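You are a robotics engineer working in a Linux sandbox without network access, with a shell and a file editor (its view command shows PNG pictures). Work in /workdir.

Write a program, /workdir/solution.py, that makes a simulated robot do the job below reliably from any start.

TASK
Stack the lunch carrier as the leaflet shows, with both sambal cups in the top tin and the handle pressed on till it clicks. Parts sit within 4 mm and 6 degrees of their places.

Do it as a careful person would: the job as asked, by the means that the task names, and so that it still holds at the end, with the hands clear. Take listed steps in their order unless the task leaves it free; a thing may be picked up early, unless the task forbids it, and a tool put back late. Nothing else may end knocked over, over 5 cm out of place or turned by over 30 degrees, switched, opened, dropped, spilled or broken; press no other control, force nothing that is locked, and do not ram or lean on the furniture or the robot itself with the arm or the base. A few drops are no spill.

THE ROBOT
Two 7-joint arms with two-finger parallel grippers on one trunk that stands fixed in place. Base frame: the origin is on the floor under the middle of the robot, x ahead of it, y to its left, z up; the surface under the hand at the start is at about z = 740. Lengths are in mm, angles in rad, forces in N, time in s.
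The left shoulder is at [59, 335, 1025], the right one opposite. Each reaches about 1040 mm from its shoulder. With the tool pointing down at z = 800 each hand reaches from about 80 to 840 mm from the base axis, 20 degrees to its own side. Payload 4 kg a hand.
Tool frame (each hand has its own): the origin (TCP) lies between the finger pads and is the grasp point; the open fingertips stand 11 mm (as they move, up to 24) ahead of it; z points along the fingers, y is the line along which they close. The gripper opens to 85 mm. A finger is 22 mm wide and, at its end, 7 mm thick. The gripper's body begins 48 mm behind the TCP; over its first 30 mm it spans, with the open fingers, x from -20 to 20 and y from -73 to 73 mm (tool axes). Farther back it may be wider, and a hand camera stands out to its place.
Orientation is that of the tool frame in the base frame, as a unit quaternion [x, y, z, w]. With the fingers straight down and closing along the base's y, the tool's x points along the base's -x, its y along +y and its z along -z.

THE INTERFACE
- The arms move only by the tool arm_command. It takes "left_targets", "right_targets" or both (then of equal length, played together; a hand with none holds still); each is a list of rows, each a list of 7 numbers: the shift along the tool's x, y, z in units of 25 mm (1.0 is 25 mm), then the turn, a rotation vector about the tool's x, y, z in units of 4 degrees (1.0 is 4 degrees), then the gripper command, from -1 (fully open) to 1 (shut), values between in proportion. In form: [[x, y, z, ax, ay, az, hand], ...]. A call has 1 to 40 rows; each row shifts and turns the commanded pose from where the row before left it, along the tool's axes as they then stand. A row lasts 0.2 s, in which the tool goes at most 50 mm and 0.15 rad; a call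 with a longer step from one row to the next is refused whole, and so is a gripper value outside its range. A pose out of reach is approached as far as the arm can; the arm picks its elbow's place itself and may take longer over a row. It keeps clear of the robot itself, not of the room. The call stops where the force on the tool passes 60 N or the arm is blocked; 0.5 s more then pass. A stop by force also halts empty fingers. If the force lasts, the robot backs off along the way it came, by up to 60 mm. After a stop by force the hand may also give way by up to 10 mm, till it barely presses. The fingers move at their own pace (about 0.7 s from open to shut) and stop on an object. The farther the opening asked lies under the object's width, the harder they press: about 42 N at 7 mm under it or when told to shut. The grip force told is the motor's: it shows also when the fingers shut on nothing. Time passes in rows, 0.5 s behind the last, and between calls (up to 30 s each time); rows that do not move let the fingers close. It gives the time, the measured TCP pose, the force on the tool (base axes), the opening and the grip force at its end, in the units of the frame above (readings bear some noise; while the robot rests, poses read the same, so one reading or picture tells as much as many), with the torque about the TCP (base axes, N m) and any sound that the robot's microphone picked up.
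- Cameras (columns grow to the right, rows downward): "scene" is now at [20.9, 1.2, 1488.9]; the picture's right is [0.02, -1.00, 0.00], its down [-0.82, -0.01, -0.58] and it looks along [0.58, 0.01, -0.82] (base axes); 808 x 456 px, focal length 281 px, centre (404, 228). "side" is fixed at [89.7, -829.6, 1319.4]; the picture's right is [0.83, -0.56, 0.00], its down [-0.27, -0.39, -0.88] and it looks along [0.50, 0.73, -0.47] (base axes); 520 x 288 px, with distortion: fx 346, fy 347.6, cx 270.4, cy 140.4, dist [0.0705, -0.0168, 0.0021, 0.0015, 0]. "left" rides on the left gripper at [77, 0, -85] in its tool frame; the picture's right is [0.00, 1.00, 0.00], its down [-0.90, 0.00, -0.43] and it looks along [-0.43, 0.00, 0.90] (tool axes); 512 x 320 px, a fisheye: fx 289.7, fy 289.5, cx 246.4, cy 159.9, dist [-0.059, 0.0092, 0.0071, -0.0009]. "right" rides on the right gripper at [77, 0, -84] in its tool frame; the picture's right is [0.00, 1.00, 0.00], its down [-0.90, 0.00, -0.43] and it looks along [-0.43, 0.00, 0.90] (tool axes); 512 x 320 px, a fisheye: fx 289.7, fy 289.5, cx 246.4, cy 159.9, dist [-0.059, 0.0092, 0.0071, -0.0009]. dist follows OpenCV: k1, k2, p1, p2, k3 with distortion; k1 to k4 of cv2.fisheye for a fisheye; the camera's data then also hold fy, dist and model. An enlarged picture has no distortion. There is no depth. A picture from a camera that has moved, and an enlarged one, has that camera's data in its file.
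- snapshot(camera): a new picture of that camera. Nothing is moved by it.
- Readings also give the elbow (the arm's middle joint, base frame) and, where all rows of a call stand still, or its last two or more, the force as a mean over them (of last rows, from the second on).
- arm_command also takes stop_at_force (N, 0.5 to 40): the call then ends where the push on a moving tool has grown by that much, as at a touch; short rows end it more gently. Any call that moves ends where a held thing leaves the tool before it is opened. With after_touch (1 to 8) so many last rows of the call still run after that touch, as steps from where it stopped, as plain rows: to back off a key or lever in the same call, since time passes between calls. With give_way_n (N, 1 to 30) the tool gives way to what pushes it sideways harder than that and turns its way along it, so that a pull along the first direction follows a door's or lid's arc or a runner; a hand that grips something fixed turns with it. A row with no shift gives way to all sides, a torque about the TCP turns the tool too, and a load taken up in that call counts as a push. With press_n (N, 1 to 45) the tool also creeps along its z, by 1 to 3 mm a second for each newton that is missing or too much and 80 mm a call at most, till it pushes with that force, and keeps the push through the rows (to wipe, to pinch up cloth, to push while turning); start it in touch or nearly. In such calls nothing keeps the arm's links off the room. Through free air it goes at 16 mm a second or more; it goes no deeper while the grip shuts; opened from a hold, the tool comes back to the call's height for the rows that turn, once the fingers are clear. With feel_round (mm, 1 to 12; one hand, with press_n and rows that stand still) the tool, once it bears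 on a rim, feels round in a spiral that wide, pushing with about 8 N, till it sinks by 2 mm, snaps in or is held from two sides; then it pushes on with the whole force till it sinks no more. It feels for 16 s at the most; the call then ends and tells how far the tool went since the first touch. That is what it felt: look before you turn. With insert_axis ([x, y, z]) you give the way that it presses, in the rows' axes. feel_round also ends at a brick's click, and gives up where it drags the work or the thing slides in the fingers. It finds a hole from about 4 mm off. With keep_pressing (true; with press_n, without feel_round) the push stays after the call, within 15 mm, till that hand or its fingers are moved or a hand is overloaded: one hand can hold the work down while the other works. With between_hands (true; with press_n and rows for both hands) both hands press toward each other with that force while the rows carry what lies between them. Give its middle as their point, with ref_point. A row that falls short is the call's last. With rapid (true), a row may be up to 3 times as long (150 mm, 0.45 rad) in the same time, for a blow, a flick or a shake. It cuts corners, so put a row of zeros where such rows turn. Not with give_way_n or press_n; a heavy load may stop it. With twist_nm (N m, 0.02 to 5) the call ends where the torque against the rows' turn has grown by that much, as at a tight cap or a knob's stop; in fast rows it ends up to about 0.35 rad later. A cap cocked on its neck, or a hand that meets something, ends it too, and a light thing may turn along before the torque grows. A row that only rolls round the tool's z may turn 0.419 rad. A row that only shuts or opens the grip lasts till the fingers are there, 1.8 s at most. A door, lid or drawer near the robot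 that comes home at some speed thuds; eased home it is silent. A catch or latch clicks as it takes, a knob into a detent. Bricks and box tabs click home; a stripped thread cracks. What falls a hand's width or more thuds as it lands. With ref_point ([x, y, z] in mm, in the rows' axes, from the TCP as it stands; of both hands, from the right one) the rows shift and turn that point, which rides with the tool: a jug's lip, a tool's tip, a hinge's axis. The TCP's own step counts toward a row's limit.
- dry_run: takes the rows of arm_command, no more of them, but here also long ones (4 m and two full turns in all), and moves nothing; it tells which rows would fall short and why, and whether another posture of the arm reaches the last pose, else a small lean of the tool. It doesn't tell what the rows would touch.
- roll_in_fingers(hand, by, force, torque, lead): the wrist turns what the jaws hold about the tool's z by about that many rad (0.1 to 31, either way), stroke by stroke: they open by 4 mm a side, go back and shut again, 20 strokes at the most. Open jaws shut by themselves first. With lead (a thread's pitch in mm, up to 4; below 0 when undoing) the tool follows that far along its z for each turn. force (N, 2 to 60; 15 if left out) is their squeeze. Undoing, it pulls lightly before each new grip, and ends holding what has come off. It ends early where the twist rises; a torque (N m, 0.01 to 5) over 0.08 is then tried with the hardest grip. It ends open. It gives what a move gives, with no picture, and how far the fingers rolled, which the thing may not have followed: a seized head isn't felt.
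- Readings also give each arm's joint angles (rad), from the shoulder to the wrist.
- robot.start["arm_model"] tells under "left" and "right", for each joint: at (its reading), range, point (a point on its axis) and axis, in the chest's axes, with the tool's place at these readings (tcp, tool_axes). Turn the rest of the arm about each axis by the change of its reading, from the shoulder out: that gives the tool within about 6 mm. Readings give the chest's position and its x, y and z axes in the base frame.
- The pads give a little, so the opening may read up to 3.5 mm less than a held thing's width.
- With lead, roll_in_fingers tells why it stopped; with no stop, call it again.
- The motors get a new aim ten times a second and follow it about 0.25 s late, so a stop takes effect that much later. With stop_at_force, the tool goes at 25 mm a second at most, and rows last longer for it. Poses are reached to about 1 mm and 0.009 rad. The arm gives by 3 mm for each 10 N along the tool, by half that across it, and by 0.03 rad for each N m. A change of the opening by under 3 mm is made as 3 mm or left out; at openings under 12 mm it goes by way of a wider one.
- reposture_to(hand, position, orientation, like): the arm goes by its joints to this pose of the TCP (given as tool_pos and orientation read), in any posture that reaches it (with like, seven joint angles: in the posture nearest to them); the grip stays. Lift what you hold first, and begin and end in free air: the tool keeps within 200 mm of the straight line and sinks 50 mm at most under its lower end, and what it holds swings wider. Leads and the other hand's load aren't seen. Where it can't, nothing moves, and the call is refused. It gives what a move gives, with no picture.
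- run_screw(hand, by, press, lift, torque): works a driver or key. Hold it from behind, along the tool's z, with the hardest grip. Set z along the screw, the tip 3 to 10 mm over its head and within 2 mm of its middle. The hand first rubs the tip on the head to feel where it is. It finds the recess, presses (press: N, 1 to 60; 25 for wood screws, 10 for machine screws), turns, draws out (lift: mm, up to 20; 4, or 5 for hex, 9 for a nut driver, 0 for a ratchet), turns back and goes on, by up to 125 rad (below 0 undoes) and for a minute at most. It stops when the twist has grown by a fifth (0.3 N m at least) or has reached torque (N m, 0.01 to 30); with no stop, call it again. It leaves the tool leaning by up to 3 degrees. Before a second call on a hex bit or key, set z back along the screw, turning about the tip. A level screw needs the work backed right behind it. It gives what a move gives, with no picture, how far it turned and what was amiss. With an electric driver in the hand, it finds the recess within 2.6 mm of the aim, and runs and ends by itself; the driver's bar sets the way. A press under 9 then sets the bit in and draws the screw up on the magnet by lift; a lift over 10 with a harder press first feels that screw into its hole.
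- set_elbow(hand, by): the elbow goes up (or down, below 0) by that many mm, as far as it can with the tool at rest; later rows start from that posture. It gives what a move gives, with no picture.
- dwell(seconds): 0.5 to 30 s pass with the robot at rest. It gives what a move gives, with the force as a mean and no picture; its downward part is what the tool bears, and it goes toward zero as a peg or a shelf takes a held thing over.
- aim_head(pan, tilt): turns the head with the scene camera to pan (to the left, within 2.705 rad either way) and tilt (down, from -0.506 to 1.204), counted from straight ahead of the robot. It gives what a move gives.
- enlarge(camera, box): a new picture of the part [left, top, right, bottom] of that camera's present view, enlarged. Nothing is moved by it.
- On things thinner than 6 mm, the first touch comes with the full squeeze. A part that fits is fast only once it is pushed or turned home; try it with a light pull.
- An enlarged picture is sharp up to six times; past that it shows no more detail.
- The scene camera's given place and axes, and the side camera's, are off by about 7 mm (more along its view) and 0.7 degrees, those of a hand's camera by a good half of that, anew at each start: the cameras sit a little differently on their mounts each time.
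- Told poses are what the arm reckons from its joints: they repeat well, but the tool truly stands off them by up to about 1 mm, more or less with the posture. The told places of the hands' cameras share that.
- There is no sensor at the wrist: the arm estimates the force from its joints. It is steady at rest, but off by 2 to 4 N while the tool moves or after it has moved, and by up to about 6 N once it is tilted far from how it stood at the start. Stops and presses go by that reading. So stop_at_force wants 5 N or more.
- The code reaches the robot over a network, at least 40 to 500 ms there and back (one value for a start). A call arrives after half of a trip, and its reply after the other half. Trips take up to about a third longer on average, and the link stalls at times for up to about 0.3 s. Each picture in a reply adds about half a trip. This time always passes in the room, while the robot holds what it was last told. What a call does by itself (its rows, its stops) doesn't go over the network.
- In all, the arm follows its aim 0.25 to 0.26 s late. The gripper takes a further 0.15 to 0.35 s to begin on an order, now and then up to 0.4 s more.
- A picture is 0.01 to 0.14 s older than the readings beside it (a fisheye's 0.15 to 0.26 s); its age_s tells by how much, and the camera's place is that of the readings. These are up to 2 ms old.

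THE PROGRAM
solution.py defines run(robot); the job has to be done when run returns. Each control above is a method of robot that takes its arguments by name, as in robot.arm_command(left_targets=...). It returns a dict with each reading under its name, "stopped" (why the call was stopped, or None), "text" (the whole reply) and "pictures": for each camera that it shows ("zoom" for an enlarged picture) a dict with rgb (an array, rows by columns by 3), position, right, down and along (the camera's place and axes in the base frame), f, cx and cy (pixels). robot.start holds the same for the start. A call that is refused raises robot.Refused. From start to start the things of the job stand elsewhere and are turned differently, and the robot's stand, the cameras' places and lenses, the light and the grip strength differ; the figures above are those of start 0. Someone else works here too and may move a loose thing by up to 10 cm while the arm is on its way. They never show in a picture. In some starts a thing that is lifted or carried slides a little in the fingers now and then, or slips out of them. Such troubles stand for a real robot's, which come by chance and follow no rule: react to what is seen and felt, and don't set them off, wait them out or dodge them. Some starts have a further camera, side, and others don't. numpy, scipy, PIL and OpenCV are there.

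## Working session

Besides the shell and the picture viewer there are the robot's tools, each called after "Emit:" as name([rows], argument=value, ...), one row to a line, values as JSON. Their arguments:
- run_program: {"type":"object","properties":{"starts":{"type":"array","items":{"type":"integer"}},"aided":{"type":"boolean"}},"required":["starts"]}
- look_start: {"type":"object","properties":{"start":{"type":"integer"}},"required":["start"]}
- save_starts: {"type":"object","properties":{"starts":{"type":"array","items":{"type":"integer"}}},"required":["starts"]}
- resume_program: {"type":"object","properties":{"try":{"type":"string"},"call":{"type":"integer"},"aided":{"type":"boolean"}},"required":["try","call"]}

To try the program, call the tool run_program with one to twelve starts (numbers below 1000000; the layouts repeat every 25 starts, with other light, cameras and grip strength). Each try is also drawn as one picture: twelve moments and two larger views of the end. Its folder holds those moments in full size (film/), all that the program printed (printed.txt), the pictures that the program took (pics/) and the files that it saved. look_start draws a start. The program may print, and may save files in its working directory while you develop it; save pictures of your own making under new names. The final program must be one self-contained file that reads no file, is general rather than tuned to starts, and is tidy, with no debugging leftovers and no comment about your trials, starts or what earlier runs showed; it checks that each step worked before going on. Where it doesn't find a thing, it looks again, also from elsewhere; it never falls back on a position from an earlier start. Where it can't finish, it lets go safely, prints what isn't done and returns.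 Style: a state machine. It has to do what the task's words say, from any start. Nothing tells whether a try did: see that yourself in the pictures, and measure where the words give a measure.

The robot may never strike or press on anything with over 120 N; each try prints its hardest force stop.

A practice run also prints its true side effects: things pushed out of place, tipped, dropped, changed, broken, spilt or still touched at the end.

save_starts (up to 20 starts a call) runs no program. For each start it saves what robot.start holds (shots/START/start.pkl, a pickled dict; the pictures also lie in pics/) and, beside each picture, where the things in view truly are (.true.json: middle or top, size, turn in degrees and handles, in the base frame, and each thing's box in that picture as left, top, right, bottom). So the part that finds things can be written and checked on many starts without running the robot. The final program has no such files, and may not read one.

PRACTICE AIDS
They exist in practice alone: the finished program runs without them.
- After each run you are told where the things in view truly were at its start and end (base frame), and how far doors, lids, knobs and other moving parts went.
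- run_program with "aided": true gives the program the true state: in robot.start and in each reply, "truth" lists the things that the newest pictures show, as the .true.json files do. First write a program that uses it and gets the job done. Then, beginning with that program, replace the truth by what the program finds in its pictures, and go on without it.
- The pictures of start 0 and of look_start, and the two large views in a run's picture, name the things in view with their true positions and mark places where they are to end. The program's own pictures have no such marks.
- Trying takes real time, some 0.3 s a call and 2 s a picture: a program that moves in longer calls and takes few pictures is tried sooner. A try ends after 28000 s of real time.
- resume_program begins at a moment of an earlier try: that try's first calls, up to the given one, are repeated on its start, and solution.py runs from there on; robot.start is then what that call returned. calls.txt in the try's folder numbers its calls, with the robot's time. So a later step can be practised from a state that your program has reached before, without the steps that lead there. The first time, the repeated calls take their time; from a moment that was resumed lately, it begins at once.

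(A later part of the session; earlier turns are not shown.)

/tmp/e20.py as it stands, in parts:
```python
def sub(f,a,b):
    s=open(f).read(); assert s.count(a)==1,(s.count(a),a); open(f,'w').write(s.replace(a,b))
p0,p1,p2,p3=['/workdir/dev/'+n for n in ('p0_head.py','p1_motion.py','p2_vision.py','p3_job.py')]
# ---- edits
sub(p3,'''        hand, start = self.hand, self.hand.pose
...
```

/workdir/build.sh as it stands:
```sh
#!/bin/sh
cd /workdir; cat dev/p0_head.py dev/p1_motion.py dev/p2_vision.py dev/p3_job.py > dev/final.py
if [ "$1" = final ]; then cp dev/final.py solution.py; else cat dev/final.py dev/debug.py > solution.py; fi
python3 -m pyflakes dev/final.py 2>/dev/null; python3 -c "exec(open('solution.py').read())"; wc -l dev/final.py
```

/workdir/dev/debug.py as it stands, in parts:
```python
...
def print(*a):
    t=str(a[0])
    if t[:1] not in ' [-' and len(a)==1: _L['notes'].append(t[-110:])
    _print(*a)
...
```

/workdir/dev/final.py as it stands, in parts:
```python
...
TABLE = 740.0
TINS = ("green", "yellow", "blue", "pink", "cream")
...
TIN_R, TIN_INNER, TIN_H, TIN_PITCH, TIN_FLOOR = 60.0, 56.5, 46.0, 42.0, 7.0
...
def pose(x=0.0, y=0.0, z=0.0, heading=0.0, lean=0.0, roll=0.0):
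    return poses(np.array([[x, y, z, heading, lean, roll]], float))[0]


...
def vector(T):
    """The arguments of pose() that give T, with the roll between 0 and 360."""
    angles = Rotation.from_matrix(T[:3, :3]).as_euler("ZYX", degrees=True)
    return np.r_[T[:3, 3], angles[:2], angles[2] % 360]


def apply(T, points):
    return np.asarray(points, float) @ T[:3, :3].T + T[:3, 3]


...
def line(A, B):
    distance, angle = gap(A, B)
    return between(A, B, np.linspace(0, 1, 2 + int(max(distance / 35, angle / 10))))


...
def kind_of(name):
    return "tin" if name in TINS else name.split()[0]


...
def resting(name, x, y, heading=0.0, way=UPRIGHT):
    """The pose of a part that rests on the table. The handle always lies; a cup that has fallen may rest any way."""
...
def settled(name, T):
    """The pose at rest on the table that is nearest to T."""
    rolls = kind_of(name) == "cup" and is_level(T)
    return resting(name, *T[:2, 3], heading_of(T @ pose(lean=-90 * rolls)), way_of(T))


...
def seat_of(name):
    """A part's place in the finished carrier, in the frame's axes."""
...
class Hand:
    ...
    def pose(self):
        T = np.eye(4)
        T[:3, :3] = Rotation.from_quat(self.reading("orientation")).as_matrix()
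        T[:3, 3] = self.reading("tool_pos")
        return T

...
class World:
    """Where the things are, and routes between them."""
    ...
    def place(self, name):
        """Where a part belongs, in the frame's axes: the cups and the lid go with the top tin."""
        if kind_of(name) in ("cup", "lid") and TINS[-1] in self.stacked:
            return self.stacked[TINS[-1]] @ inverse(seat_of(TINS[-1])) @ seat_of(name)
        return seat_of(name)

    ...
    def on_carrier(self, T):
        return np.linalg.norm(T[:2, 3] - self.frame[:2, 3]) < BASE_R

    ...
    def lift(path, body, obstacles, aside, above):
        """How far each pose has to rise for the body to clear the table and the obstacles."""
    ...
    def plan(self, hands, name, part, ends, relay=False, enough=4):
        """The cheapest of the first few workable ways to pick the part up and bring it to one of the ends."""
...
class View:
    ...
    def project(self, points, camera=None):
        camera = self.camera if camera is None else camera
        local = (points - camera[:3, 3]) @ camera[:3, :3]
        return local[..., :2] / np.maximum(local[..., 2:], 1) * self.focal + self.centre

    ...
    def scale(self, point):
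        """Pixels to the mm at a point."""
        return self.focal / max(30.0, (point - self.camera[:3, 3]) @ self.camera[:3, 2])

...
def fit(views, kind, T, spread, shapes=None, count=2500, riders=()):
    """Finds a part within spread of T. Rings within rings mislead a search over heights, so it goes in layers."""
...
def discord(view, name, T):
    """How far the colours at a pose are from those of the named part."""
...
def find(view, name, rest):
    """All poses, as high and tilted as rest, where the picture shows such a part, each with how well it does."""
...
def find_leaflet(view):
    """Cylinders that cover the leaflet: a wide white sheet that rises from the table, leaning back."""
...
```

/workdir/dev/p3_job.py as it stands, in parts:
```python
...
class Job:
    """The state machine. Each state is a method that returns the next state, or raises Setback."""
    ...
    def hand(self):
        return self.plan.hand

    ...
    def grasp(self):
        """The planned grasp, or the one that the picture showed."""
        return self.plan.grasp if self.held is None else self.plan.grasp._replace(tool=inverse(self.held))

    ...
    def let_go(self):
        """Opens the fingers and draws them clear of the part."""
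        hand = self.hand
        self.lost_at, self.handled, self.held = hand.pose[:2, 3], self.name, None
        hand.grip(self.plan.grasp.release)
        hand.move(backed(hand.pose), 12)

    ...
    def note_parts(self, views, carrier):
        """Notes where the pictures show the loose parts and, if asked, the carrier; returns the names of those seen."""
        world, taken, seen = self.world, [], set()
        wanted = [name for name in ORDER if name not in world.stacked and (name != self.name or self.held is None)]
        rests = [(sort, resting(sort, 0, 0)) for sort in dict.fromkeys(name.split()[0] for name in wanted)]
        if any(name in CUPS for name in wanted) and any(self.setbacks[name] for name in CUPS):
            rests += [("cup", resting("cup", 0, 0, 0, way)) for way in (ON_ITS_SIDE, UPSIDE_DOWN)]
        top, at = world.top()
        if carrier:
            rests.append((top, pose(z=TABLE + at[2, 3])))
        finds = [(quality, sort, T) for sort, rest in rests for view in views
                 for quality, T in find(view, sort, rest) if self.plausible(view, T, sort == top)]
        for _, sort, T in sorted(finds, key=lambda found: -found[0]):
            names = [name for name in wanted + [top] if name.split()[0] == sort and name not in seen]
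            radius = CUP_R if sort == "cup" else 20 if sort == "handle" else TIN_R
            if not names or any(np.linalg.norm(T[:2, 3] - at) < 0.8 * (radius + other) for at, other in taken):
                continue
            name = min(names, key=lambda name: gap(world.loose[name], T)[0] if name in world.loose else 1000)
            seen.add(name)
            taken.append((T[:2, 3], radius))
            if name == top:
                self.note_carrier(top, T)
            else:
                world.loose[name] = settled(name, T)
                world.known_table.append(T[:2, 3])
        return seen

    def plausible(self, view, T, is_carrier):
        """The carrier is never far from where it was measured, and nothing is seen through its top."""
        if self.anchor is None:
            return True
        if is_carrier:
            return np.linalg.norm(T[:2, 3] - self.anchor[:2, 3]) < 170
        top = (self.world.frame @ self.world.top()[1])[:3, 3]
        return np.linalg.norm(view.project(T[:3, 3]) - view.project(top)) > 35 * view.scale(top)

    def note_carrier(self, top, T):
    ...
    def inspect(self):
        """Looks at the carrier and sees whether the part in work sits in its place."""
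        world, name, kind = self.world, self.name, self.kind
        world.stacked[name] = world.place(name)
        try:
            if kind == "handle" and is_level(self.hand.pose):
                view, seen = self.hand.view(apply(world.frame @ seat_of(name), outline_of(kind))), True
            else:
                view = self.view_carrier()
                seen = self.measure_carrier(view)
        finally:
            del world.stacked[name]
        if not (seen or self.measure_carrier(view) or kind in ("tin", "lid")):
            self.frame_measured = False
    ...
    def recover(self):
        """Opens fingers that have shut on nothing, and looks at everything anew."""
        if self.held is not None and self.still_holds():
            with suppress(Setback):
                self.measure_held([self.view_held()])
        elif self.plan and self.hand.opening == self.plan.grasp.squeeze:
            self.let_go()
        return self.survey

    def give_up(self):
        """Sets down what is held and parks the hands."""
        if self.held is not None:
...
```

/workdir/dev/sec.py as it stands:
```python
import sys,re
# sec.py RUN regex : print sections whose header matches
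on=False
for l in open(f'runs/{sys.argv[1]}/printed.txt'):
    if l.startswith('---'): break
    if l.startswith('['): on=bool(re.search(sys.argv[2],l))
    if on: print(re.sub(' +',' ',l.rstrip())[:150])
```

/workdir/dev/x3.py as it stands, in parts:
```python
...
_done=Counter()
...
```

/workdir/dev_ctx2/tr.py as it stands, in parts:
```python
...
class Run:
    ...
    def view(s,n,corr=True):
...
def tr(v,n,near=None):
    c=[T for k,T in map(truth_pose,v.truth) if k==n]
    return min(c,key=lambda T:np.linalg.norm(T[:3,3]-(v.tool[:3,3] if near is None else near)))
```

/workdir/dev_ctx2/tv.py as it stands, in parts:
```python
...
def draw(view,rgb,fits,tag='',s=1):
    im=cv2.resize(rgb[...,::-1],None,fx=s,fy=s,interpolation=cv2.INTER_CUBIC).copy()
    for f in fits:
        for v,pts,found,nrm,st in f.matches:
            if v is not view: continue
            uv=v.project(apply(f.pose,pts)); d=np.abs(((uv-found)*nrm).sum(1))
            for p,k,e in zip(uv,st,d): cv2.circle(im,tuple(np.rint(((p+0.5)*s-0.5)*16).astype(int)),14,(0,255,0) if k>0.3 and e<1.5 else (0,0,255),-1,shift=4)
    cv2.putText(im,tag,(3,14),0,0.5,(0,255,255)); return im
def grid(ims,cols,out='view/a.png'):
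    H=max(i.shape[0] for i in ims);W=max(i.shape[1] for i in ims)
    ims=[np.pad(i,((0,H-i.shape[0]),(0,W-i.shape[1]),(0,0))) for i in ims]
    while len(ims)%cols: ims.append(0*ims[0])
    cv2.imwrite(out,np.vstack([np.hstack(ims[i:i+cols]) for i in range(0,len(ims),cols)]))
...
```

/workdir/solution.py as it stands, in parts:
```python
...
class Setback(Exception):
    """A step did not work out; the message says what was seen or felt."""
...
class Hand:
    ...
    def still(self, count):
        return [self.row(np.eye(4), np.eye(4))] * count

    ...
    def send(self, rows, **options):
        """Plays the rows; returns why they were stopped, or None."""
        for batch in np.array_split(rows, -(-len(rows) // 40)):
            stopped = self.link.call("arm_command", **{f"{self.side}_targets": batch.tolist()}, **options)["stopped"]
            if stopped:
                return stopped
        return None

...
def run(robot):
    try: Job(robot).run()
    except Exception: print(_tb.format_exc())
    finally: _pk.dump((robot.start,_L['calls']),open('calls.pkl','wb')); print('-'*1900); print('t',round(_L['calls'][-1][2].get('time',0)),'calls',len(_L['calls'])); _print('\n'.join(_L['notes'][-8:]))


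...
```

Emit:
run_program(starts=[103,106], aided=true)

```text
start 103: the program ran to its end; ended at 1002 s after 391 calls; force stops 0; side effects: none; picture: runs/022_start103/film.png
truly, at the start (base frame, mm): lunch carrier frame middle [640.0, 56.0, 863.0], turned 24.0 degrees; green lunch tin middle [601.0, -132.0, 763.0], turned -90.0 degrees; yellow lunch tin middle [469.0, 465.0, 763.0], turned -51.0 degrees; blue lunch tin middle [436.0, -65.0, 763.0], turned 113.0 degrees; pink lunch tin middle [585.0, 259.0, 763.0], turned 115.0 degrees; cream lunch tin middle [415.0, 226.0, 763.0], turned 83.0 degrees; sambal cup middle [728.0, -220.0, 753.0], turned 139.0 degrees; sambal cup middle [444.0, -252.0, 753.0], turned -81.0 degrees; lunch carrier lid middle [497.0, -402.0, 756.0], turned 104.0 degrees; lunch carrier handle middle [653.0, 491.0, 749.0], turned 114.0 degrees
truly, at the end (base frame, mm): lunch carrier frame middle [639.0, 56.0, 863.0], turned 24.0 degrees; green lunch tin middle [639.0, 57.0, 767.0], turned -156.0 degrees; yellow lunch tin middle [639.0, 57.0, 809.0], turned 24.0 degrees; blue lunch tin middle [639.0, 56.0, 851.0], turned 24.0 degrees; pink lunch tin middle [639.0, 56.0, 893.0], turned 24.0 degrees; cream lunch tin middle [638.0, 56.0, 935.0], turned -156.0 degrees; sambal cup middle [613.0, 45.0, 932.0], turned 118.0 degrees; sambal cup middle [664.0, 69.0, 932.0], turned -12.0 degrees; lunch carrier lid middle [638.0, 55.0, 968.0], turned 126.0 degrees; lunch carrier handle middle [639.0, 56.0, 1003.0], turned 24.0 degrees
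s #381] handle seat
      off [-0.2 -0.4  1.8 -0.2 -0.4  0.2] F [3.  1.8 2.2] w 15.6
[975s #382] handle press
      heard snap
      off [-0.3 -2.   0.7 -0.2 -0.1 -0.5] F [ 5.2 -0.8  0.2] w 15.6
[986s #386] handle release
[991s #388] handle inspect
      fit#389 handle s3 sup 0.87 d [-0.7 -2.3  0.5 -0.  -0.1 -0.1] err [ 2.1 -1.5  0.5] -0.5
[991s #389] None finish
The lunch carrier is stacked and its handle has clicked.
----------------------------------------------------------------------------------------------------------------------------------------------------------------------------------------------------------------------------------------------------------------------------------------------------------------------------------------------------------------------------------------------------------------------------------------------------------------------------------------------------------------------------------------------------------------------------------------------------------------------------------------------------------------------------------------------------------------------------------------------------------------------------------------------------------------------------------------------------------------------------------------------------------------------------------------------------------------------------------------------------------------------------------------------------------------------------------------------------------------------------------------------------------------------------------------------------------------------------------------------------------------------------------------------------------------------------------------------------------------------------------------------------------------------------------------------------------------------------------------------------------------------------------------------------------------------------------------------------------------------------------------------------------------------------------------------------------------------------------------------------------------------------------------------------------------------------------------------------------------------------------------------------------------------------------------------------------------------------
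t 1002 calls 391
lid, seat: X injected
lid, seat: X injected
lid, inspect: it sits 10.7 mm and 9 degrees off its place
The lunch carrier is stacked and its handle has clicked.

start 106: the program ran to its end; ended at 842 s after 358 calls; force stops 0; side effects: none; picture: runs/022_start106/film.png
truly, at the start (base frame, mm): lunch carrier frame middle [695.0, 20.0, 863.0], turned 2.0 degrees; green lunch tin middle [675.0, -176.0, 763.0], turned 49.0 degrees; yellow lunch tin middle [485.0, 438.0, 763.0], turned 16.0 degrees; blue lunch tin middle [467.0, -218.0, 763.0], turned -164.0 degrees; pink lunch tin middle [668.0, 239.0, 763.0], turned -93.0 degrees; cream lunch tin middle [493.0, 49.0, 763.0], turned -62.0 degrees; sambal cup middle [741.0, -353.0, 753.0], turned -67.0 degrees; sambal cup middle [622.0, -407.0, 753.0], turned 76.0 degrees; lunch carrier lid middle [477.0, -463.0, 756.0], turned -159.0 degrees; lunch carrier handle middle [726.0, 421.0, 749.0], turned -90.0 degrees
truly, at the end (base frame, mm): lunch carrier frame middle [696.0, 20.0, 863.0], turned 2.0 degrees; green lunch tin middle [696.0, 20.0, 767.0], turned 2.0 degrees; yellow lunch tin middle [696.0, 20.0, 809.0], turned -178.0 degrees; blue lunch tin middle [696.0, 20.0, 851.0], turned -178.0 degrees; pink lunch tin middle [696.0, 20.0, 893.0], turned -177.0 degrees; cream lunch tin middle [696.0, 21.0, 935.0], turned -178.0 degrees; sambal cup middle [669.0, 20.0, 932.0], turned -63.0 degrees; sambal cup middle [725.0, 23.0, 932.0], turned 33.0 degrees; lunch carrier lid middle [697.0, 31.0, 972.0], turned -112.0 degrees; lunch carrier handle middle [726.0, 421.0, 749.0], turned -90.0 degrees
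  0.    0. ] err [ -36.6 -104.7   -0.3] 5.1
lid, measure: the carrier is not where it was last seen
[836s #357] lid give_up
[836s #357] lid finish
Not done: lid, handle
----------------------------------------------------------------------------------------------------------------------------------------------------------------------------------------------------------------------------------------------------------------------------------------------------------------------------------------------------------------------------------------------------------------------------------------------------------------------------------------------------------------------------------------------------------------------------------------------------------------------------------------------------------------------------------------------------------------------------------------------------------------------------------------------------------------------------------------------------------------------------------------------------------------------------------------------------------------------------------------------------------------------------------------------------------------------------------------------------------------------------------------------------------------------------------------------------------------------------------------------------------------------------------------------------------------------------------------------------------------------------------------------------------------------------------------------------------------------------------------------------------------------------------------------------------------------------------------------------------------------------------------------------------------------------------------------------------------------------------------------------------------------------------------------------------------------------------------------------------------------------------------------------------------------------------------------------------------------------
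t 842 calls 358
lid, measure: the carrier is not where it was last seen
lid, measure: the carrier is not where it was last seen
lid, measure: the carrier is not where it was last seen
lid, measure: the carrier is not where it was last seen
lid, measure: the carrier is not where it was last seen
lid, measure: the carrier is not where it was last seen
lid, measure: the carrier is not where it was last seen
Not done: lid, handle
```

```bash
cd /workdir && python dev/sec.py 022_start106 'lid' | sed -E 's/fit#//' | cut -c1-110 | head -64; echo ......; python dev/sec.py 022_start103 '(pink|cup 2) seat|lid (measure|inspect|seat|choose)|cup 1 (choose|inspect)' | grep -v -E 'tin s|frame s' | cut -c1-110 | head -70
```

```text
[542s #247] lid survey
 seen 3 of 3 missing set()
[547s #250] lid choose
 plan right 0.9 lean 30.0 end [ 698. 20.1 960. -177.7]
[547s #250] lid look
 252 lid s14.0 sup 1.00 d [-1.5 0.2 0.4 0. 0. 0. ] err [ 1.8 -0.9 0.4] -0.0
 254 lid s4.0 sup 1.00 d [-0. -0. 0.3 0. 0. 0. ] err [ 1.8 -0.9 0.3] -0.0
[561s #254] lid take
 259 lid s2.0 sup 0.96 d [-1.8 0.3 -0.1 -0. 0.5 -0.1] err [ 1.4 -1.4 0.3] 0.0
[569s #259] lid carry
[575s #260] lid align
 262 lid s2.0 sup 0.81 d [-1.2 -0.1 -0.2 0. 0.5 -0.2] err [ 2.7 -0.1 0.1] 0.0
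 262 lid s4.0 sup 0.82 d [-1.2 -0.1 -0.2 -0. 0.4 -0.2] err [ 2.7 -0.1 0.1] 0.0
 262 lid s10.0 sup 0.83 d [-1.2 -0.1 -0.2 -0. 0.5 -0.2] err [ 2.7 -0.1 0.1] 0.0
 262 lid s18.0 sup 0.82 d [-1.2 -0.1 -0.2 -0. 0.4 -0.2] err [ 2.7 -0. 0.1] 0.0
 262 tin s4 sup 0.83 d [0.7 0.7 0.1 0. 0. 0. ] err [ 2.6 -0.2 0.1] -0.7
 off [-0. -0. 47.1 0.1 0.2 0.2] F [-0.5 0.9 -0.5] w 22.0
 X setback with lid held
lid, seat: X injected
[581s #264] lid recover
 265 lid s2.0 sup 0.77 d [ 0.6 -0.2 -0. 0. -0. 0.2] err [3.1 0. 0.1] 0.0
 265 lid s4.0 sup 0.77 d [ 0.1 -0.2 -0.1 0. 0.5 0.2] err [ 3.5 0. -0. ] 0.0
 265 lid s10.0 sup 0.77 d [ 0.3 -0.2 -0.1 0. 0.4 0.2] err [3.4 0. 0. ] 0.0
 265 lid s18.0 sup 0.79 d [ 0.5 -0.2 -0. 0. 0.1 0.2] err [3.1 0. 0.1] 0.0
[581s #265] lid survey
 seen 2 of 2 missing set()
[588s #268] lid measure
 270 tin s5 sup 0.98 d [-0.7 -2. -0.9 -0.7 0. 0. ] err [ 0.4 -0.9 -0.9] -0.4
 270 frame s1.2 sup 0.92 d [ 0.1 0.4 -1.5 0.2 0. 0. ] err [-0. -0.3 -1. ] 0.2
 270 cup s14 sup 0.99 d [ 0.6 5.9 -0.5 0. 0.4 0.8] err [-0.3 -0.4 0. ] tilt 1/0
 270 cup s14 sup 1.00 d [ 1.6 0.2 -0.6 -0. 0. 0.2] err [ 0.1 -0.9 -0.1] tilt 0/0
 scene [ 1.09 -0.62 5.01 0.05 0.26 -0.13]
[600s #270] lid carry
[610s #272] lid set_down
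 273 lid s2.0 sup 0.99 d [ 0.3 -0.1 -0.1 0. 0.2 -0.3] err [ 1.9 -0.3 -0.1] 0.0
[618s #277] lid survey
 seen 3 of 3 missing set()
[623s #280] lid measure
 282 tin s5 sup 0.97 d [ 0.9 -1.5 -0.3 -1.1 0. 0. ] err [ 1.9 -0.7 -0.3] -0.7
 282 frame s1.2 sup 0.90 d [-0.1 -0.4 -1. -0.2 0. 0. ] err [ 1.3 -0.6 -0.5] -0.4
 282 cup s14 sup 1.00 d [ 0.8 5.7 -0.4 0. 0.2 0.5] err [ 1.4 -0.7 0.1] tilt 1/0
 282 cup s14 sup 1.00 d [ 1.7 0. 0.1 0. 0.1 -0.1] err [ 1.5 -0.8 0.6] tilt 0/0
 scene [ 1.09 -0.62 5.01 0.05 0.26 -0.13]
[670s #302] lid survey
 seen 3 of 3 missing set()
[675s #305] lid choose
 plan left 0.8 lean 30.0 end [ 696.7 20.4 960. -177.4]
[675s #305] lid look
 307 lid s14.0 sup 0.98 d [-0.8 -0. 0. 0. 0. 0. ] err [0.4 0.1 0. ] -0.0
 309 lid s4.0 sup 1.00 d [ 0.3 -0.2 0.3 0. 0. 0. ] err [ 0.7 -0.1 0.3] -0.0
[690s #309] lid take
 314 lid s2.0 sup 0.97 d [-2. 3. -0.4 0. 0.3 0.1] err [ 0.9 -1. -0.2] -0.0
[698s #314] lid carry
[703s #315] lid align
 317 lid s2.0 sup 0.74 d [ 0. -0.1 0.2 0. 0.3 0. ] err [ 1.5 -0.4 0.4] -0.0
 317 lid s4.0 sup 0.75 d [ 0. -0.1 0.2 0. 0.4 0. ] err [ 1.5 -0.4 0.4] -0.0
 317 lid s10.0 sup 0.76 d [ 0. -0.1 0.2 -0. 0.3 0. ] err [ 1.5 -0.4 0.4] -0.0
 317 lid s18.0 sup 0.75 d [ 0. -0.1 0.2 -0. 0.3 0. ] err [ 1.5 -0.4 0.4] -0.0
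 317 tin s4 sup 0.81 d [ 0.1 -0.2 0.2 0. 0. 0. ] err [ 0.8 -0.8 0.2] 0.6
 off [ 0.2 0.6 48. -0.2 -0.2 0.3] F [ 1.6 -1.2 -0.5] w 21.6
 X drop askew
lid, seat: X injected
[712s #320] lid recover
[716s #322] lid survey
......
[414s #154] pink seat
 off [-0.2 -0.5 8. -0. -0.3 -0.2] F [ 2.7 0.6 -3.4] w 3.5
[426s #160] pink seat
 off [-0.3 0.3 -0.5 -0. -0.3 0. ] F [1.2 1. 1.5] w 3.5
[521s #200] cup 1 choose
 plan left 0.8 lean -10.0 end [667.8 67.8 946. 23.9]
[608s #235] cup 2 seat
 fit#239 cup s2.0 sup 0.58 d [ 2.1 -0.8 1.4 0. -2.7 0.9] err [2.5 1.6 8.2] tilt 3/0
 fit#239 cup s4.0 sup 0.78 d [ 1. 0.9 -3.5 -0. -6.2 0.4] err [1.6 2.9 3.3] tilt 6/0
 fit#239 cup s10.0 sup 0.96 d [-1.2 -0.2 -8. 0. -3.8 -0.5] err [-0.4 0.5 -1.2] tilt 4/0
 off [ 0.1 -0.1 7.4 -0.3 -0.2 0.3] F [ 1.7 -0.5 0.9] w 42.9
[620s #241] cup 2 seat
 off [ 0. -0. -0.6 0.4 -0.2 -0.1] F [0.9 0.4 4.1] w 42.9
[638s #250] lid choose
 plan right 0.8 lean 30.0 end [640.3 56.6 960. 174.2]
[682s #267] lid measure
 fit#269 cup s14 sup 0.93 d [ 0.2 6.1 -0.2 -0. -0.4 0.9] err [ 1.3 -0.3 0.3] tilt 1/0
 fit#269 cup s14 sup 1.00 d [ 1.4 0.2 -0.9 -0. -0.5 -1. ] err [ 1. 0.9 -0.4] tilt 1/0
 scene [-0.21 -0.26 4.82 0.11 -0.02 -0.15]
[723s #280] lid measure
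 fit#282 cup s14 sup 0.95 d [ 0.4 6. -0.3 0. 0.2 -0.5] err [ 0.1 -0.1 0.2] tilt 1/0
 fit#282 cup s14 sup 1.00 d [ 1.4 -0.3 -0.1 0. -0.9 -0.5] err [0. 0.8 0.4] tilt 1/0
 scene [-0.21 -0.26 4.82 0.11 -0.02 -0.15]
[736s #282] cup 1 choose
 plan left 0.8 lean -10.0 end [666.2 68.4 946. 24.3]
[774s #300] cup 1 inspect
 fit#302 cup s3 sup 1.00 d [ 0.1 -0.1 -0.9 -0. -0.3 1.1] err [ 0.4 -0.3 -0.4] tilt 1/0
[786s #306] lid choose
 plan left 0.4 lean 15.0 end [640.9 55.7 960. 113.9]
[845s #327] lid inspect
 fit#329 lid s5 sup 0.39 d [2.6 6.3 3.7 0. 0. 0. ] err [ 1.5 -1.8 -0.3] 0.0
 fit#329 lid s20 sup 0.44 d [2.7 6.6 2.8 0. 0. 0. ] err [ 1.6 -1.5 -1.2] 0.0
 fit#329 lid s8 sup 0.36 d [0.4 5.2 4.3 0. 0. 0. ] err [-0.2 3.4 0.3] 0.0
 fit#329 lid s20 sup 0.40 d [5.5 4. 2.4 0. 0. 0. ] err [ 1.5 -1.4 -1.6] -0.0
 fit#329 lid s8 sup 0.38 d [2.9 4.1 4.3 0. 0. 0. ] err [-0.2 3.4 0.3] -0.0
 fit#329 lid s20 sup 0.44 d [-1.1 7.6 2.9 0. 0. 0. ] err [ 1.5 -1.5 -1.1] 0.0
 fit#329 lid s8 sup 0.39 d [-0.1 0.1 2.3 0. 0. 0. ] err [ 1.4 -1.3 -1.7] 0.0
 fit#329 lid s20 sup 0.40 d [6.7 0.3 2.4 0. 0. 0. ] err [ 1.4 -1.4 -1.6] -0.0
 fit#329 lid s8 sup 0.44 d [-0.1 -0.1 2.9 0. 0. 0. ] err [ 1.5 -1.5 -1.1] -0.0
 fit#329 lid s20 sup 0.41 d [-4.9 6.6 2.2 0. 0. 0. ] err [ 1.5 -1.3 -1.8] 0.0
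 fit#329 lid s8 sup 0.40 d [ 0. -0.1 2.4 0. 0. 0. ] err [ 1.5 -1.4 -1.6] 0.0
 fit#329 lid s20 sup 0.40 d [ 5.7 -3.6 2.6 0. 0. 0. ] err [ 1.5 -1.4 -1.4] -0.0
 fit#329 lid s3 sup 0.41 d [ 0.7 0.7 1. -0. 2.2 -0.5] err [ 2.1 -7.7 -3. ] 0.0
 fit#329 lid s10 sup 0.96 d [ 3. 9.8 2.9 -0. -1.1 9.3] err [ 0.6 1.5 -1.1] 0.0
lid, inspect: it sits 10.7 mm and 9 degrees off its place
[867s #333] lid choose
 plan left 0.9 lean 30.0 end [ 640. 56.2 960. -156.1]
[902s #347] lid seat
 fit#353 lid s2.0 sup 0.31 d [ 2.4 -0.9 -0.9 0. 0.8 -1.5] err [ 3.3 -1.2 10.8] 0.0
 fit#353 lid s4.0 sup 0.50 d [ 4.5 -0.7 -5.2 0. 1.2 1.7] err [ 1.4 -2.3 6.5] 0.0
 fit#353 lid s10.0 sup 0.81 d [ 1.4 -1.9 -11.4 -0. -1.3 -0.5] err [ 3.8 -0. 0.2] 0.0
 fit#353 lid s18.0 sup 0.81 d [ 1.4 -1.9 -11.4 -0. -1.3 -0.5] err [ 3.8 -0. 0.2] 0.0
 off [-0.2 0.4 7.7 -0. 0. 0. ] F [ 1.8 1.2 -2.4] w 21.6
[916s #355] lid seat
 off [-0.6 -0.4 0.9 -0. -0.1 -0. ] F [1.5 0.1 4.2] w 21.6
[922s #358] lid inspect
 fit#360 lid s5 sup 0.98 d [-2.6 0.8 -0.9 0. 0. 0. ] err [ 1.6 0.3 -0.9] 0.0
 fit#360 lid s3 sup 0.98 d [-2. -0.1 -0.8 -0. 0.1 -0.5] err [ 1.5 0.4 -0.8] 0.0
```

```bash
cd /workdir && python dev/sec.py 022_start106 'lid' | sed -E 's/fit#//' | cut -c1-110 | sed -n 64,125p | awk '!(/s20|s8/ && c++>5)'; python dev/sec.py 022_start103 'pink seat' | head -8
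```

```text
[716s #322] lid survey
 seen 3 of 3 missing set()
[720s #325] lid measure
 327 tin s5 sup 0.19 d [ 3.7 6.8 0. -1. 0. 0. ] err [ -32.4 -112.5 0. ] 80.3
 327 tin s20 sup 0.17 d [13.4 15.9 -0.1 2.9 0. 0. ] err [ -40.3 -101.8 -0.1] 84.1
 327 tin s20 sup 0.16 d [ 13.8 6.5 1.3 -13.8 0. 0. ] err [ -37.7 -107.2 1.3] -82.6
 327 tin s20 sup 0.19 d [ -2.1 11.6 -0.4 -17.9 0. 0. ] err [ -36.4 -111.3 -0.4] 33.3
 327 tin s20 sup 0.10 d [23.1 -6. -0.3 -0.4 0. 0. ] err [-41. -99.2 -0.3] -39.2
 327 tin s20 sup 0.16 d [-6.6 19.9 -1.5 3. 0. 0. ] err [ -39.3 -100.8 -1.5] 24.2
 327 tin s20 sup 0.21 d [11. -6.2 -1. 18.8 0. 0. ] err [ -35.9 -110.6 -1. ] 10.0
lid, measure: the carrier is not where it was last seen
[732s #327] lid recover
[732s #327] lid survey
 seen 2 of 3 missing set()
[738s #330] lid measure
 332 tin s5 sup 0.22 d [ 3.4 7.3 -0.9 -4. 0. 0. ] err [ -33. -112.7 -0.9] 77.2
lid, measure: the carrier is not where it was last seen
[750s #332] lid recover
[750s #332] lid survey
 seen 3 of 3 missing set()
[755s #335] lid measure
 337 tin s5 sup 0.05 d [6. 5.4 1.4 2.9 0. 0. ] err [-39.1 5.7 1.4] 5.0
lid, measure: the carrier is not where it was last seen
[766s #337] lid recover
[766s #337] lid survey
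 seen 3 of 3 missing set()
[771s #340] lid measure
 342 tin s5 sup 0.21 d [ 0.8 5.6 -0.9 -2.1 0. 0. ] err [ -30.2 -113.1 -0.9] 80.1
lid, measure: the carrier is not where it was last seen
[784s #342] lid recover
[784s #342] lid survey
 seen 3 of 3 missing set()
[789s #345] lid measure
 347 tin s5 sup 0.19 d [ 0.9 6.1 -1.2 -2.2 0. 0. ] err [ -30.4 -112.7 -1.2] 80.2
lid, measure: the carrier is not where it was last seen
[801s #347] lid recover
[801s #347] lid survey
 seen 3 of 3 missing set()
[414s #154] pink seat
 fit#158 tin s2 sup 0.64 d [ 0.8 1.1 -4.6 0.3 2.3 -1.3] err [-0.5 0.8 4.2] -0.1
 fit#158 tin s4 sup 0.92 d [ 0.4 0.3 -8.9 0.1 -0.1 -0.2] err [-0.6 -0.1 -0.1] -0.3
 off [-0.2 -0.5 8. -0. -0.3 -0.2] F [ 2.7 0.6 -3.4] w 3.5
[426s #160] pink seat
 off [-0.3 0.3 -0.5 -0. -0.3 0. ] F [1.2 1. 1.5] w 3.5
```

```bash
cd /workdir && cat > dev/t30.py <<'EOF'
exec(open('dev/tr.py').read()); exec(open('dev/p3_job.py').read())
R=Run('runs/022_start106'); ims=[]
for n in (324,325):
    v=R.view(n); fs=[]
    for sort,rest in (('lid',resting('lid',0,0)),('cream',pose(z=TABLE+218)),('lid',pose(z=TABLE+220))):
        for q,T in find(v,sort,rest):
            f=fit([v],kind_of(sort),T,(1,1,0,0,0,0),count=50); fs.append(f)
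            top=np.array([696,20,958.])
            print(n,sort,round(q,2),vector(T).round(),round(f.support,2),round(discord(v,sort,T),2),np.linalg.norm(v.project(T[:3,3])-v.project(top))/v.scale(top))
    ims.append(draw(v,v.rgb,fs))
grid(ims,2)
EOF
python dev/t30.py
```

```text
324 lid 0.13 [776.  20. 748.   0.   0.   0.] 0.53 0.39 93.667526066263
324 lid 0.29 [733.  23. 748.   0.   0.   0.] 0.6 0.32 118.1775306915088
324 cream 0.28 [696.  22. 958.   3.   0.   0.] 0.53 0.23 1.6282889136014376
324 cream 0.16 [672. -94. 958.  84.   0.   0.] 0.5 0.36 116.34173411931403
324 lid 0.55 [702.  30. 960.   0.   0.   0.] 0.63 0.09 11.475119793311654
325 lid 0.16 [775.  21. 748.   0.   0.   0.] 0.56 0.4 93.80893282772493
325 lid 0.31 [734.  24. 748.   0.   0.   0.] 0.63 0.33 117.9548049913601
325 cream 0.28 [696.  22. 958.   3.   0.   0.] 0.5 0.22 1.6054343126076762
325 lid 0.54 [702.  30. 960.   0.   0.   0.] 0.62 0.06 11.545125061666019
```

View /workdir/view/a.png

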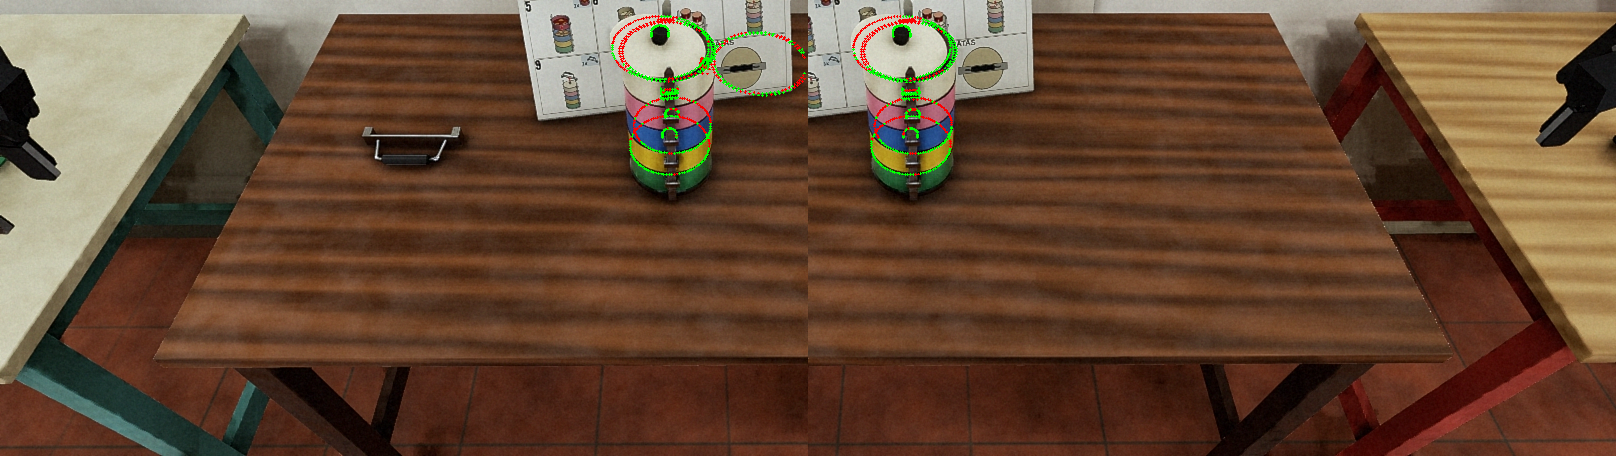

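```bash
cd /workdir && cat > dev/t31.py <<'EOF'
# quality of true and false sightings in the scene camera's surveys
exec(open('dev/tr.py').read()); exec(open('dev/p3_job.py').read())
Q={}; F=[]
for d in sys.argv[1:]:
    R=Run(d); ns=[i+1 for i,c in enumerate(R.calls) if c[0]=='enlarge' and c[1]['camera']=='scene']
    for a,b in list(zip(ns[::2],ns[1::2]))[1::2]:
        vs=[R.view(a),R.view(b)]
        tp=[(k,T) for v in vs for k,T in map(truth_pose,v.truth) if T is not None]
        fr=[T for k,T in tp if k=='frame'][0]
        st=[(T[2,3],k) for k,T in tp if k in TINS+('lid',) and np.linalg.norm(T[:2,3]-fr[:2,3])<8 and T[2,3]<965]
        top=max(st)[1] if st else 'frame'; z=max(st)[0] if st else TABLE
        for sort,rest,tag in [(top,pose(z=z),'top')]+[(s,resting(s,0,0),'loose') for s in TINS+('lid','cup','handle')]:
            best=None
            for v in vs:
                for q,T in find(v,sort,rest):
                    e=min([np.linalg.norm(T[:3,3]-P[:3,3]) for k,P in tp if k==sort] or [999])
                    if e<15: best=max(best or -1,q)
                    else:
                        axis=apply(fr,np.c_[np.zeros((12,2)),np.linspace(0,z-TABLE,12)])
                        da=np.linalg.norm(v.project(T[:3,3])-v.project(axis),axis=1).min()/v.scale(axis[-1])
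                        if tag=='loose' and da>35 or tag=='top' and np.linalg.norm(T[:2,3]-fr[:2,3])<170: F.append((d[-3:],a,sort,tag,round(q,2),T[:2,3].round(),round(da)))
            if tag=='top' or best is not None: Q.setdefault((sort,tag),[]).append(-1 if best is None else best)
for k,q in sorted(Q.items()): print(k,len(q),np.percentile(q,[0,10,50]).round(2))
for f in sorted(F,key=lambda f:-f[4])[:25]: print(f)
print(len(F))
EOF
(timeout 570 python dev/t31.py runs/017_start1{02,09,12,13,14,15} > /tmp/q1.txt 2>&1 &) ; timeout 570 python dev/t31.py runs/017_start1{17,18,20,22,23,24} > /tmp/q2.txt 2>&1; sleep 5; paste <(head -14 /tmp/q1.txt) <(head -14 /tmp/q2.txt); tail -n +15 /tmp/q1.txt | head -12; tail -n +15 /tmp/q2.txt | head -12
```

```text
('blue', 'loose') 13 [0.65 0.67 0.75]	('blue', 'loose') 13 [0.65 0.68 0.81]
('cream', 'loose') 19 [0.87 0.88 0.89]	('blue', 'top') 3 [0.58 0.59 0.66]
('cream', 'top') 7 [0.75 0.75 0.8 ]	('cream', 'loose') 19 [0.81 0.84 0.89]
('cup', 'loose') 25 [0.83 0.83 0.88]	('cream', 'top') 9 [0.77 0.78 0.79]
('frame', 'top') 6 [0.84 0.84 0.9 ]	('cup', 'loose') 25 [0.85 0.85 0.89]
('green', 'loose') 25 [0.13 0.16 0.31]	('frame', 'top') 6 [0.73 0.76 0.87]
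('green', 'top') 1 [0.81 0.81 0.81]	('green', 'loose') 20 [0.12 0.16 0.37]
('handle', 'loose') 31 [0.72 0.74 0.82]	('green', 'top') 3 [0.74 0.76 0.85]
('lid', 'loose') 26 [0.88 0.89 0.93]	('handle', 'loose') 31 [0.74 0.75 0.81]
('lid', 'top') 5 [-1.   -0.29  0.83]	('lid', 'loose') 28 [0.84 0.85 0.9 ]
('pink', 'loose') 13 [0.67 0.69 0.77]	('lid', 'top') 3 [0.76 0.77 0.85]
('pink', 'top') 6 [0.54 0.56 0.61]	('pink', 'loose') 16 [0.68 0.68 0.77]
('yellow', 'loose') 7 [0.75 0.77 0.84]	('pink', 'top') 3 [0.53 0.53 0.54]
('yellow', 'top') 6 [0.56 0.59 0.73]	('yellow', 'loose') 9 [0.72 0.72 0.78]
('114', 24, 'cream', 'loose', np.float64(0.43), array([ 860., -183.]), 164)
('109', 190, 'cream', 'loose', np.float64(0.41), array([ 828., -190.]), 121)
('109', 237, 'cream', 'loose', np.float64(0.41), array([ 828., -190.]), 119)
('114', 84, 'cream', 'loose', np.float64(0.4), array([ 860., -183.]), 99)
('109', 82, 'cream', 'loose', np.float64(0.39), array([ 828., -190.]), 216)
('102', 239, 'cream', 'loose', np.float64(0.38), array([783., -13.]), 142)
('113', 103, 'cream', 'loose', np.float64(0.38), array([ 823., -131.]), 96)
('114', 84, 'lid', 'loose', np.float64(0.38), array([ 873., -190.]), 88)
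('102', 85, 'cream', 'loose', np.float64(0.37), array([772., 144.]), 89)
('109', 24, 'cream', 'loose', np.float64(0.37), array([ 827., -190.]), 287)
('109', 24, 'cream', 'loose', np.float64(0.37), array([ 840., -142.]), 285)
('109', 237, 'cream', 'loose', np.float64(0.37), array([ 839., -142.]), 114)
('yellow', 'top') 4 [0.65 0.66 0.69]
('123', 212, 'cream', 'loose', np.float64(0.48), array([747., -63.]), 89)
('117', 230, 'cream', 'loose', np.float64(0.47), array([ 997., -115.]), 88)
('117', 183, 'cream', 'loose', np.float64(0.44), array([ 994., -118.]), 85)
('120', 190, 'cream', 'loose', np.float64(0.43), array([729., 117.]), 84)
('120', 190, 'cream', 'loose', np.float64(0.42), array([739., -85.]), 90)
('120', 238, 'cream', 'loose', np.float64(0.42), array([739., -85.]), 90)
('117', 25, 'cream', 'loose', np.float64(0.36), array([936., -68.]), 218)
('117', 230, 'cream', 'loose', np.float64(0.36), array([ 987., -304.]), 73)
('120', 238, 'cream', 'loose', np.float64(0.36), array([753.,  82.]), 73)
('117', 183, 'cream', 'loose', np.float64(0.35), array([ 987., -304.]), 73)
('120', 190, 'cream', 'top', np.float64(0.35), array([569.,  99.]), 95)
```

```bash
cd /workdir && cat > /tmp/e23.py <<'EOF'
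exec(open('/tmp/e20.py').read().split('# ---- edits')[0])
sub(p3,'''    def plausible(self, view, T, is_carrier):
        """The carrier is never far from where it was measured, and nothing is seen through its top."""
        if self.anchor is None:
            return True
        if is_carrier:
            return np.linalg.norm(T[:2, 3] - self.anchor[:2, 3]) < 170
        top = (self.world.frame @ self.world.top()[1])[:3, 3]
        return np.linalg.norm(view.project(T[:3, 3]) - view.project(top)) > 35 * view.scale(top)
''','''    def plausible(self, view, T, quality, is_carrier):
        """The carrier is never far from where it was measured, and nothing is seen through it or the leaflet."""
        if self.anchor is None:
            return True
        if is_carrier:
            return quality > 0.4 and np.linalg.norm(T[:2, 3] - self.anchor[:2, 3]) < 170
        top = apply(self.world.frame @ self.world.top()[1], [0, 0, TIN_H + 5])
        screens = [(*top[:2], 40, top[2]), *self.world.leaflet]
        return self.world.lift(line(T, view.camera), np.zeros((1, 3)), screens, 0, -2).max() < 0
''')
sub(p3,"if self.plausible(view, T, sort == top)]","if self.plausible(view, T, quality, sort == top)]")
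sub(p3,'''        elif self.plan and self.hand.opening == self.plan.grasp.squeeze:
            self.let_go()
        return self.survey
''','''        elif self.plan and self.hand.opening == self.plan.grasp.squeeze:
            self.let_go()
            if self.world.on_carrier(self.hand.pose):
                return self.inspect
        return self.survey
''')
sub(p3,'''        world, name, kind = self.world, self.name, self.kind
        world.stacked[name] = world.place(name)
''','''        world, name, kind = self.world, self.name, self.kind
        world.loose.pop(name, None)
        world.stacked[name] = world.place(name)
''')
EOF
python /tmp/e23.py && ./build.sh && cat > dev/t32.py <<'EOF'
# are true loose parts ever rejected by plausible()? are false ones left?
exec(open('dev/tr.py').read()); exec(open('dev/p3_job.py').read())
rej=[];F=[];N=0
for d in sys.argv[1:]:
    R=Run(d); ns=[i+1 for i,c in enumerate(R.calls) if c[0]=='enlarge' and c[1]['camera']=='scene']
    J=Job.__new__(Job); w=J.world=World(); first=None
    for a,b in list(zip(ns[::2],ns[1::2]))[1:]:
        vs=[R.view(a),R.view(b)]
        tp=[(k,T) for v in vs for k,T in map(truth_pose,v.truth) if T is not None]
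        fr=J.anchor=w.frame=settled('frame',[T for k,T in tp if k=='frame'][0])
        w.stacked={k:seat_of(k) for k,T in tp if k in TINS+('lid',) and np.linalg.norm(T[:2,3]-fr[:2,3])<8 and T[2,3]<965}
        if len(w.stacked)<3:
            l=find_leaflet(vs[0])|find_leaflet(vs[1]); first=first or l; w.leaflet=first|l
        for k,T in tp:
            if np.linalg.norm(T[:2,3]-fr[:2,3])>70 and T[2,3]<800:
                N+=1
                if not J.plausible(vs[0],T,1,False): rej.append((d[-4:],a,k,len(w.stacked),T[:2,3].round().tolist()))
        if len(w.stacked) in (3,5):
            for sort in ('cream','lid','cup'):
                for v in vs:
                    for q,T in find(v,sort,resting(sort,0,0)):
                        if min([np.linalg.norm(T[:3,3]-P[:3,3]) for k,P in tp if k==sort] or [999])>15 and J.plausible(v,T,q,False): F.append((d[-4:],a,sort,round(float(q),2),T[:2,3].round().tolist()))
print(N,'rejected true:',sorted(set(map(str,rej)))); print('false left',len(F),F[:10])
EOF
(timeout 570 python dev/t32.py runs/017_start1{02,09,12,13,14,15} runs/022_start106 > /tmp/q1.txt 2>&1 &) ; timeout 570 python dev/t32.py runs/017_start1{17,18,20,22,23,24} runs/013_start{1,4,5,8} > /tmp/q2.txt 2>&1; sleep 5; cat /tmp/q1.txt /tmp/q2.txt | cut -c1-1500
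```

```text
1830 dev/final.py
696 rejected true: []
false left 12 [('t102', 172, 'cream', 0.11, [341.0, -304.0]), ('t102', 217, 'cream', 0.12, [341.0, -304.0]), ('t109', 111, 'cream', 0.1, [432.0, -417.0]), ('t109', 168, 'cream', 0.11, [432.0, -417.0]), ('t109', 190, 'cream', 0.09, [432.0, -417.0]), ('t109', 214, 'cream', 0.11, [432.0, -417.0]), ('t113', 195, 'cream', 0.15, [452.0, -442.0]), ('t113', 243, 'cream', 0.11, [453.0, -442.0]), ('t114', 111, 'cream', 0.42, [859.0, -183.0]), ('t114', 168, 'cream', 0.16, [842.0, -231.0])]
1018 rejected true: []
false left 0 []
```

```bash
cd /workdir && cat >> dev/x3.py <<'EOF'
_align=Job.align
def align(self):
    n=self.name
    if n in('blue','cup 2','handle') and not _done['drop',n]:
        _done['drop',n]+=1; print('   X drop at hover'); self.hand.send([self.hand.still(1)[0][:6]+[1-2*self.plan.grasp.release/85]]); raise Setback('X injected')
    return _align(self)
Job.align=align
EOF
./build.sh && cat dev/x3.py >> solution.py && sed -i "s/print('-'\*1900)/print('-'*3)/" solution.py
```

```text
1830 dev/final.py
```

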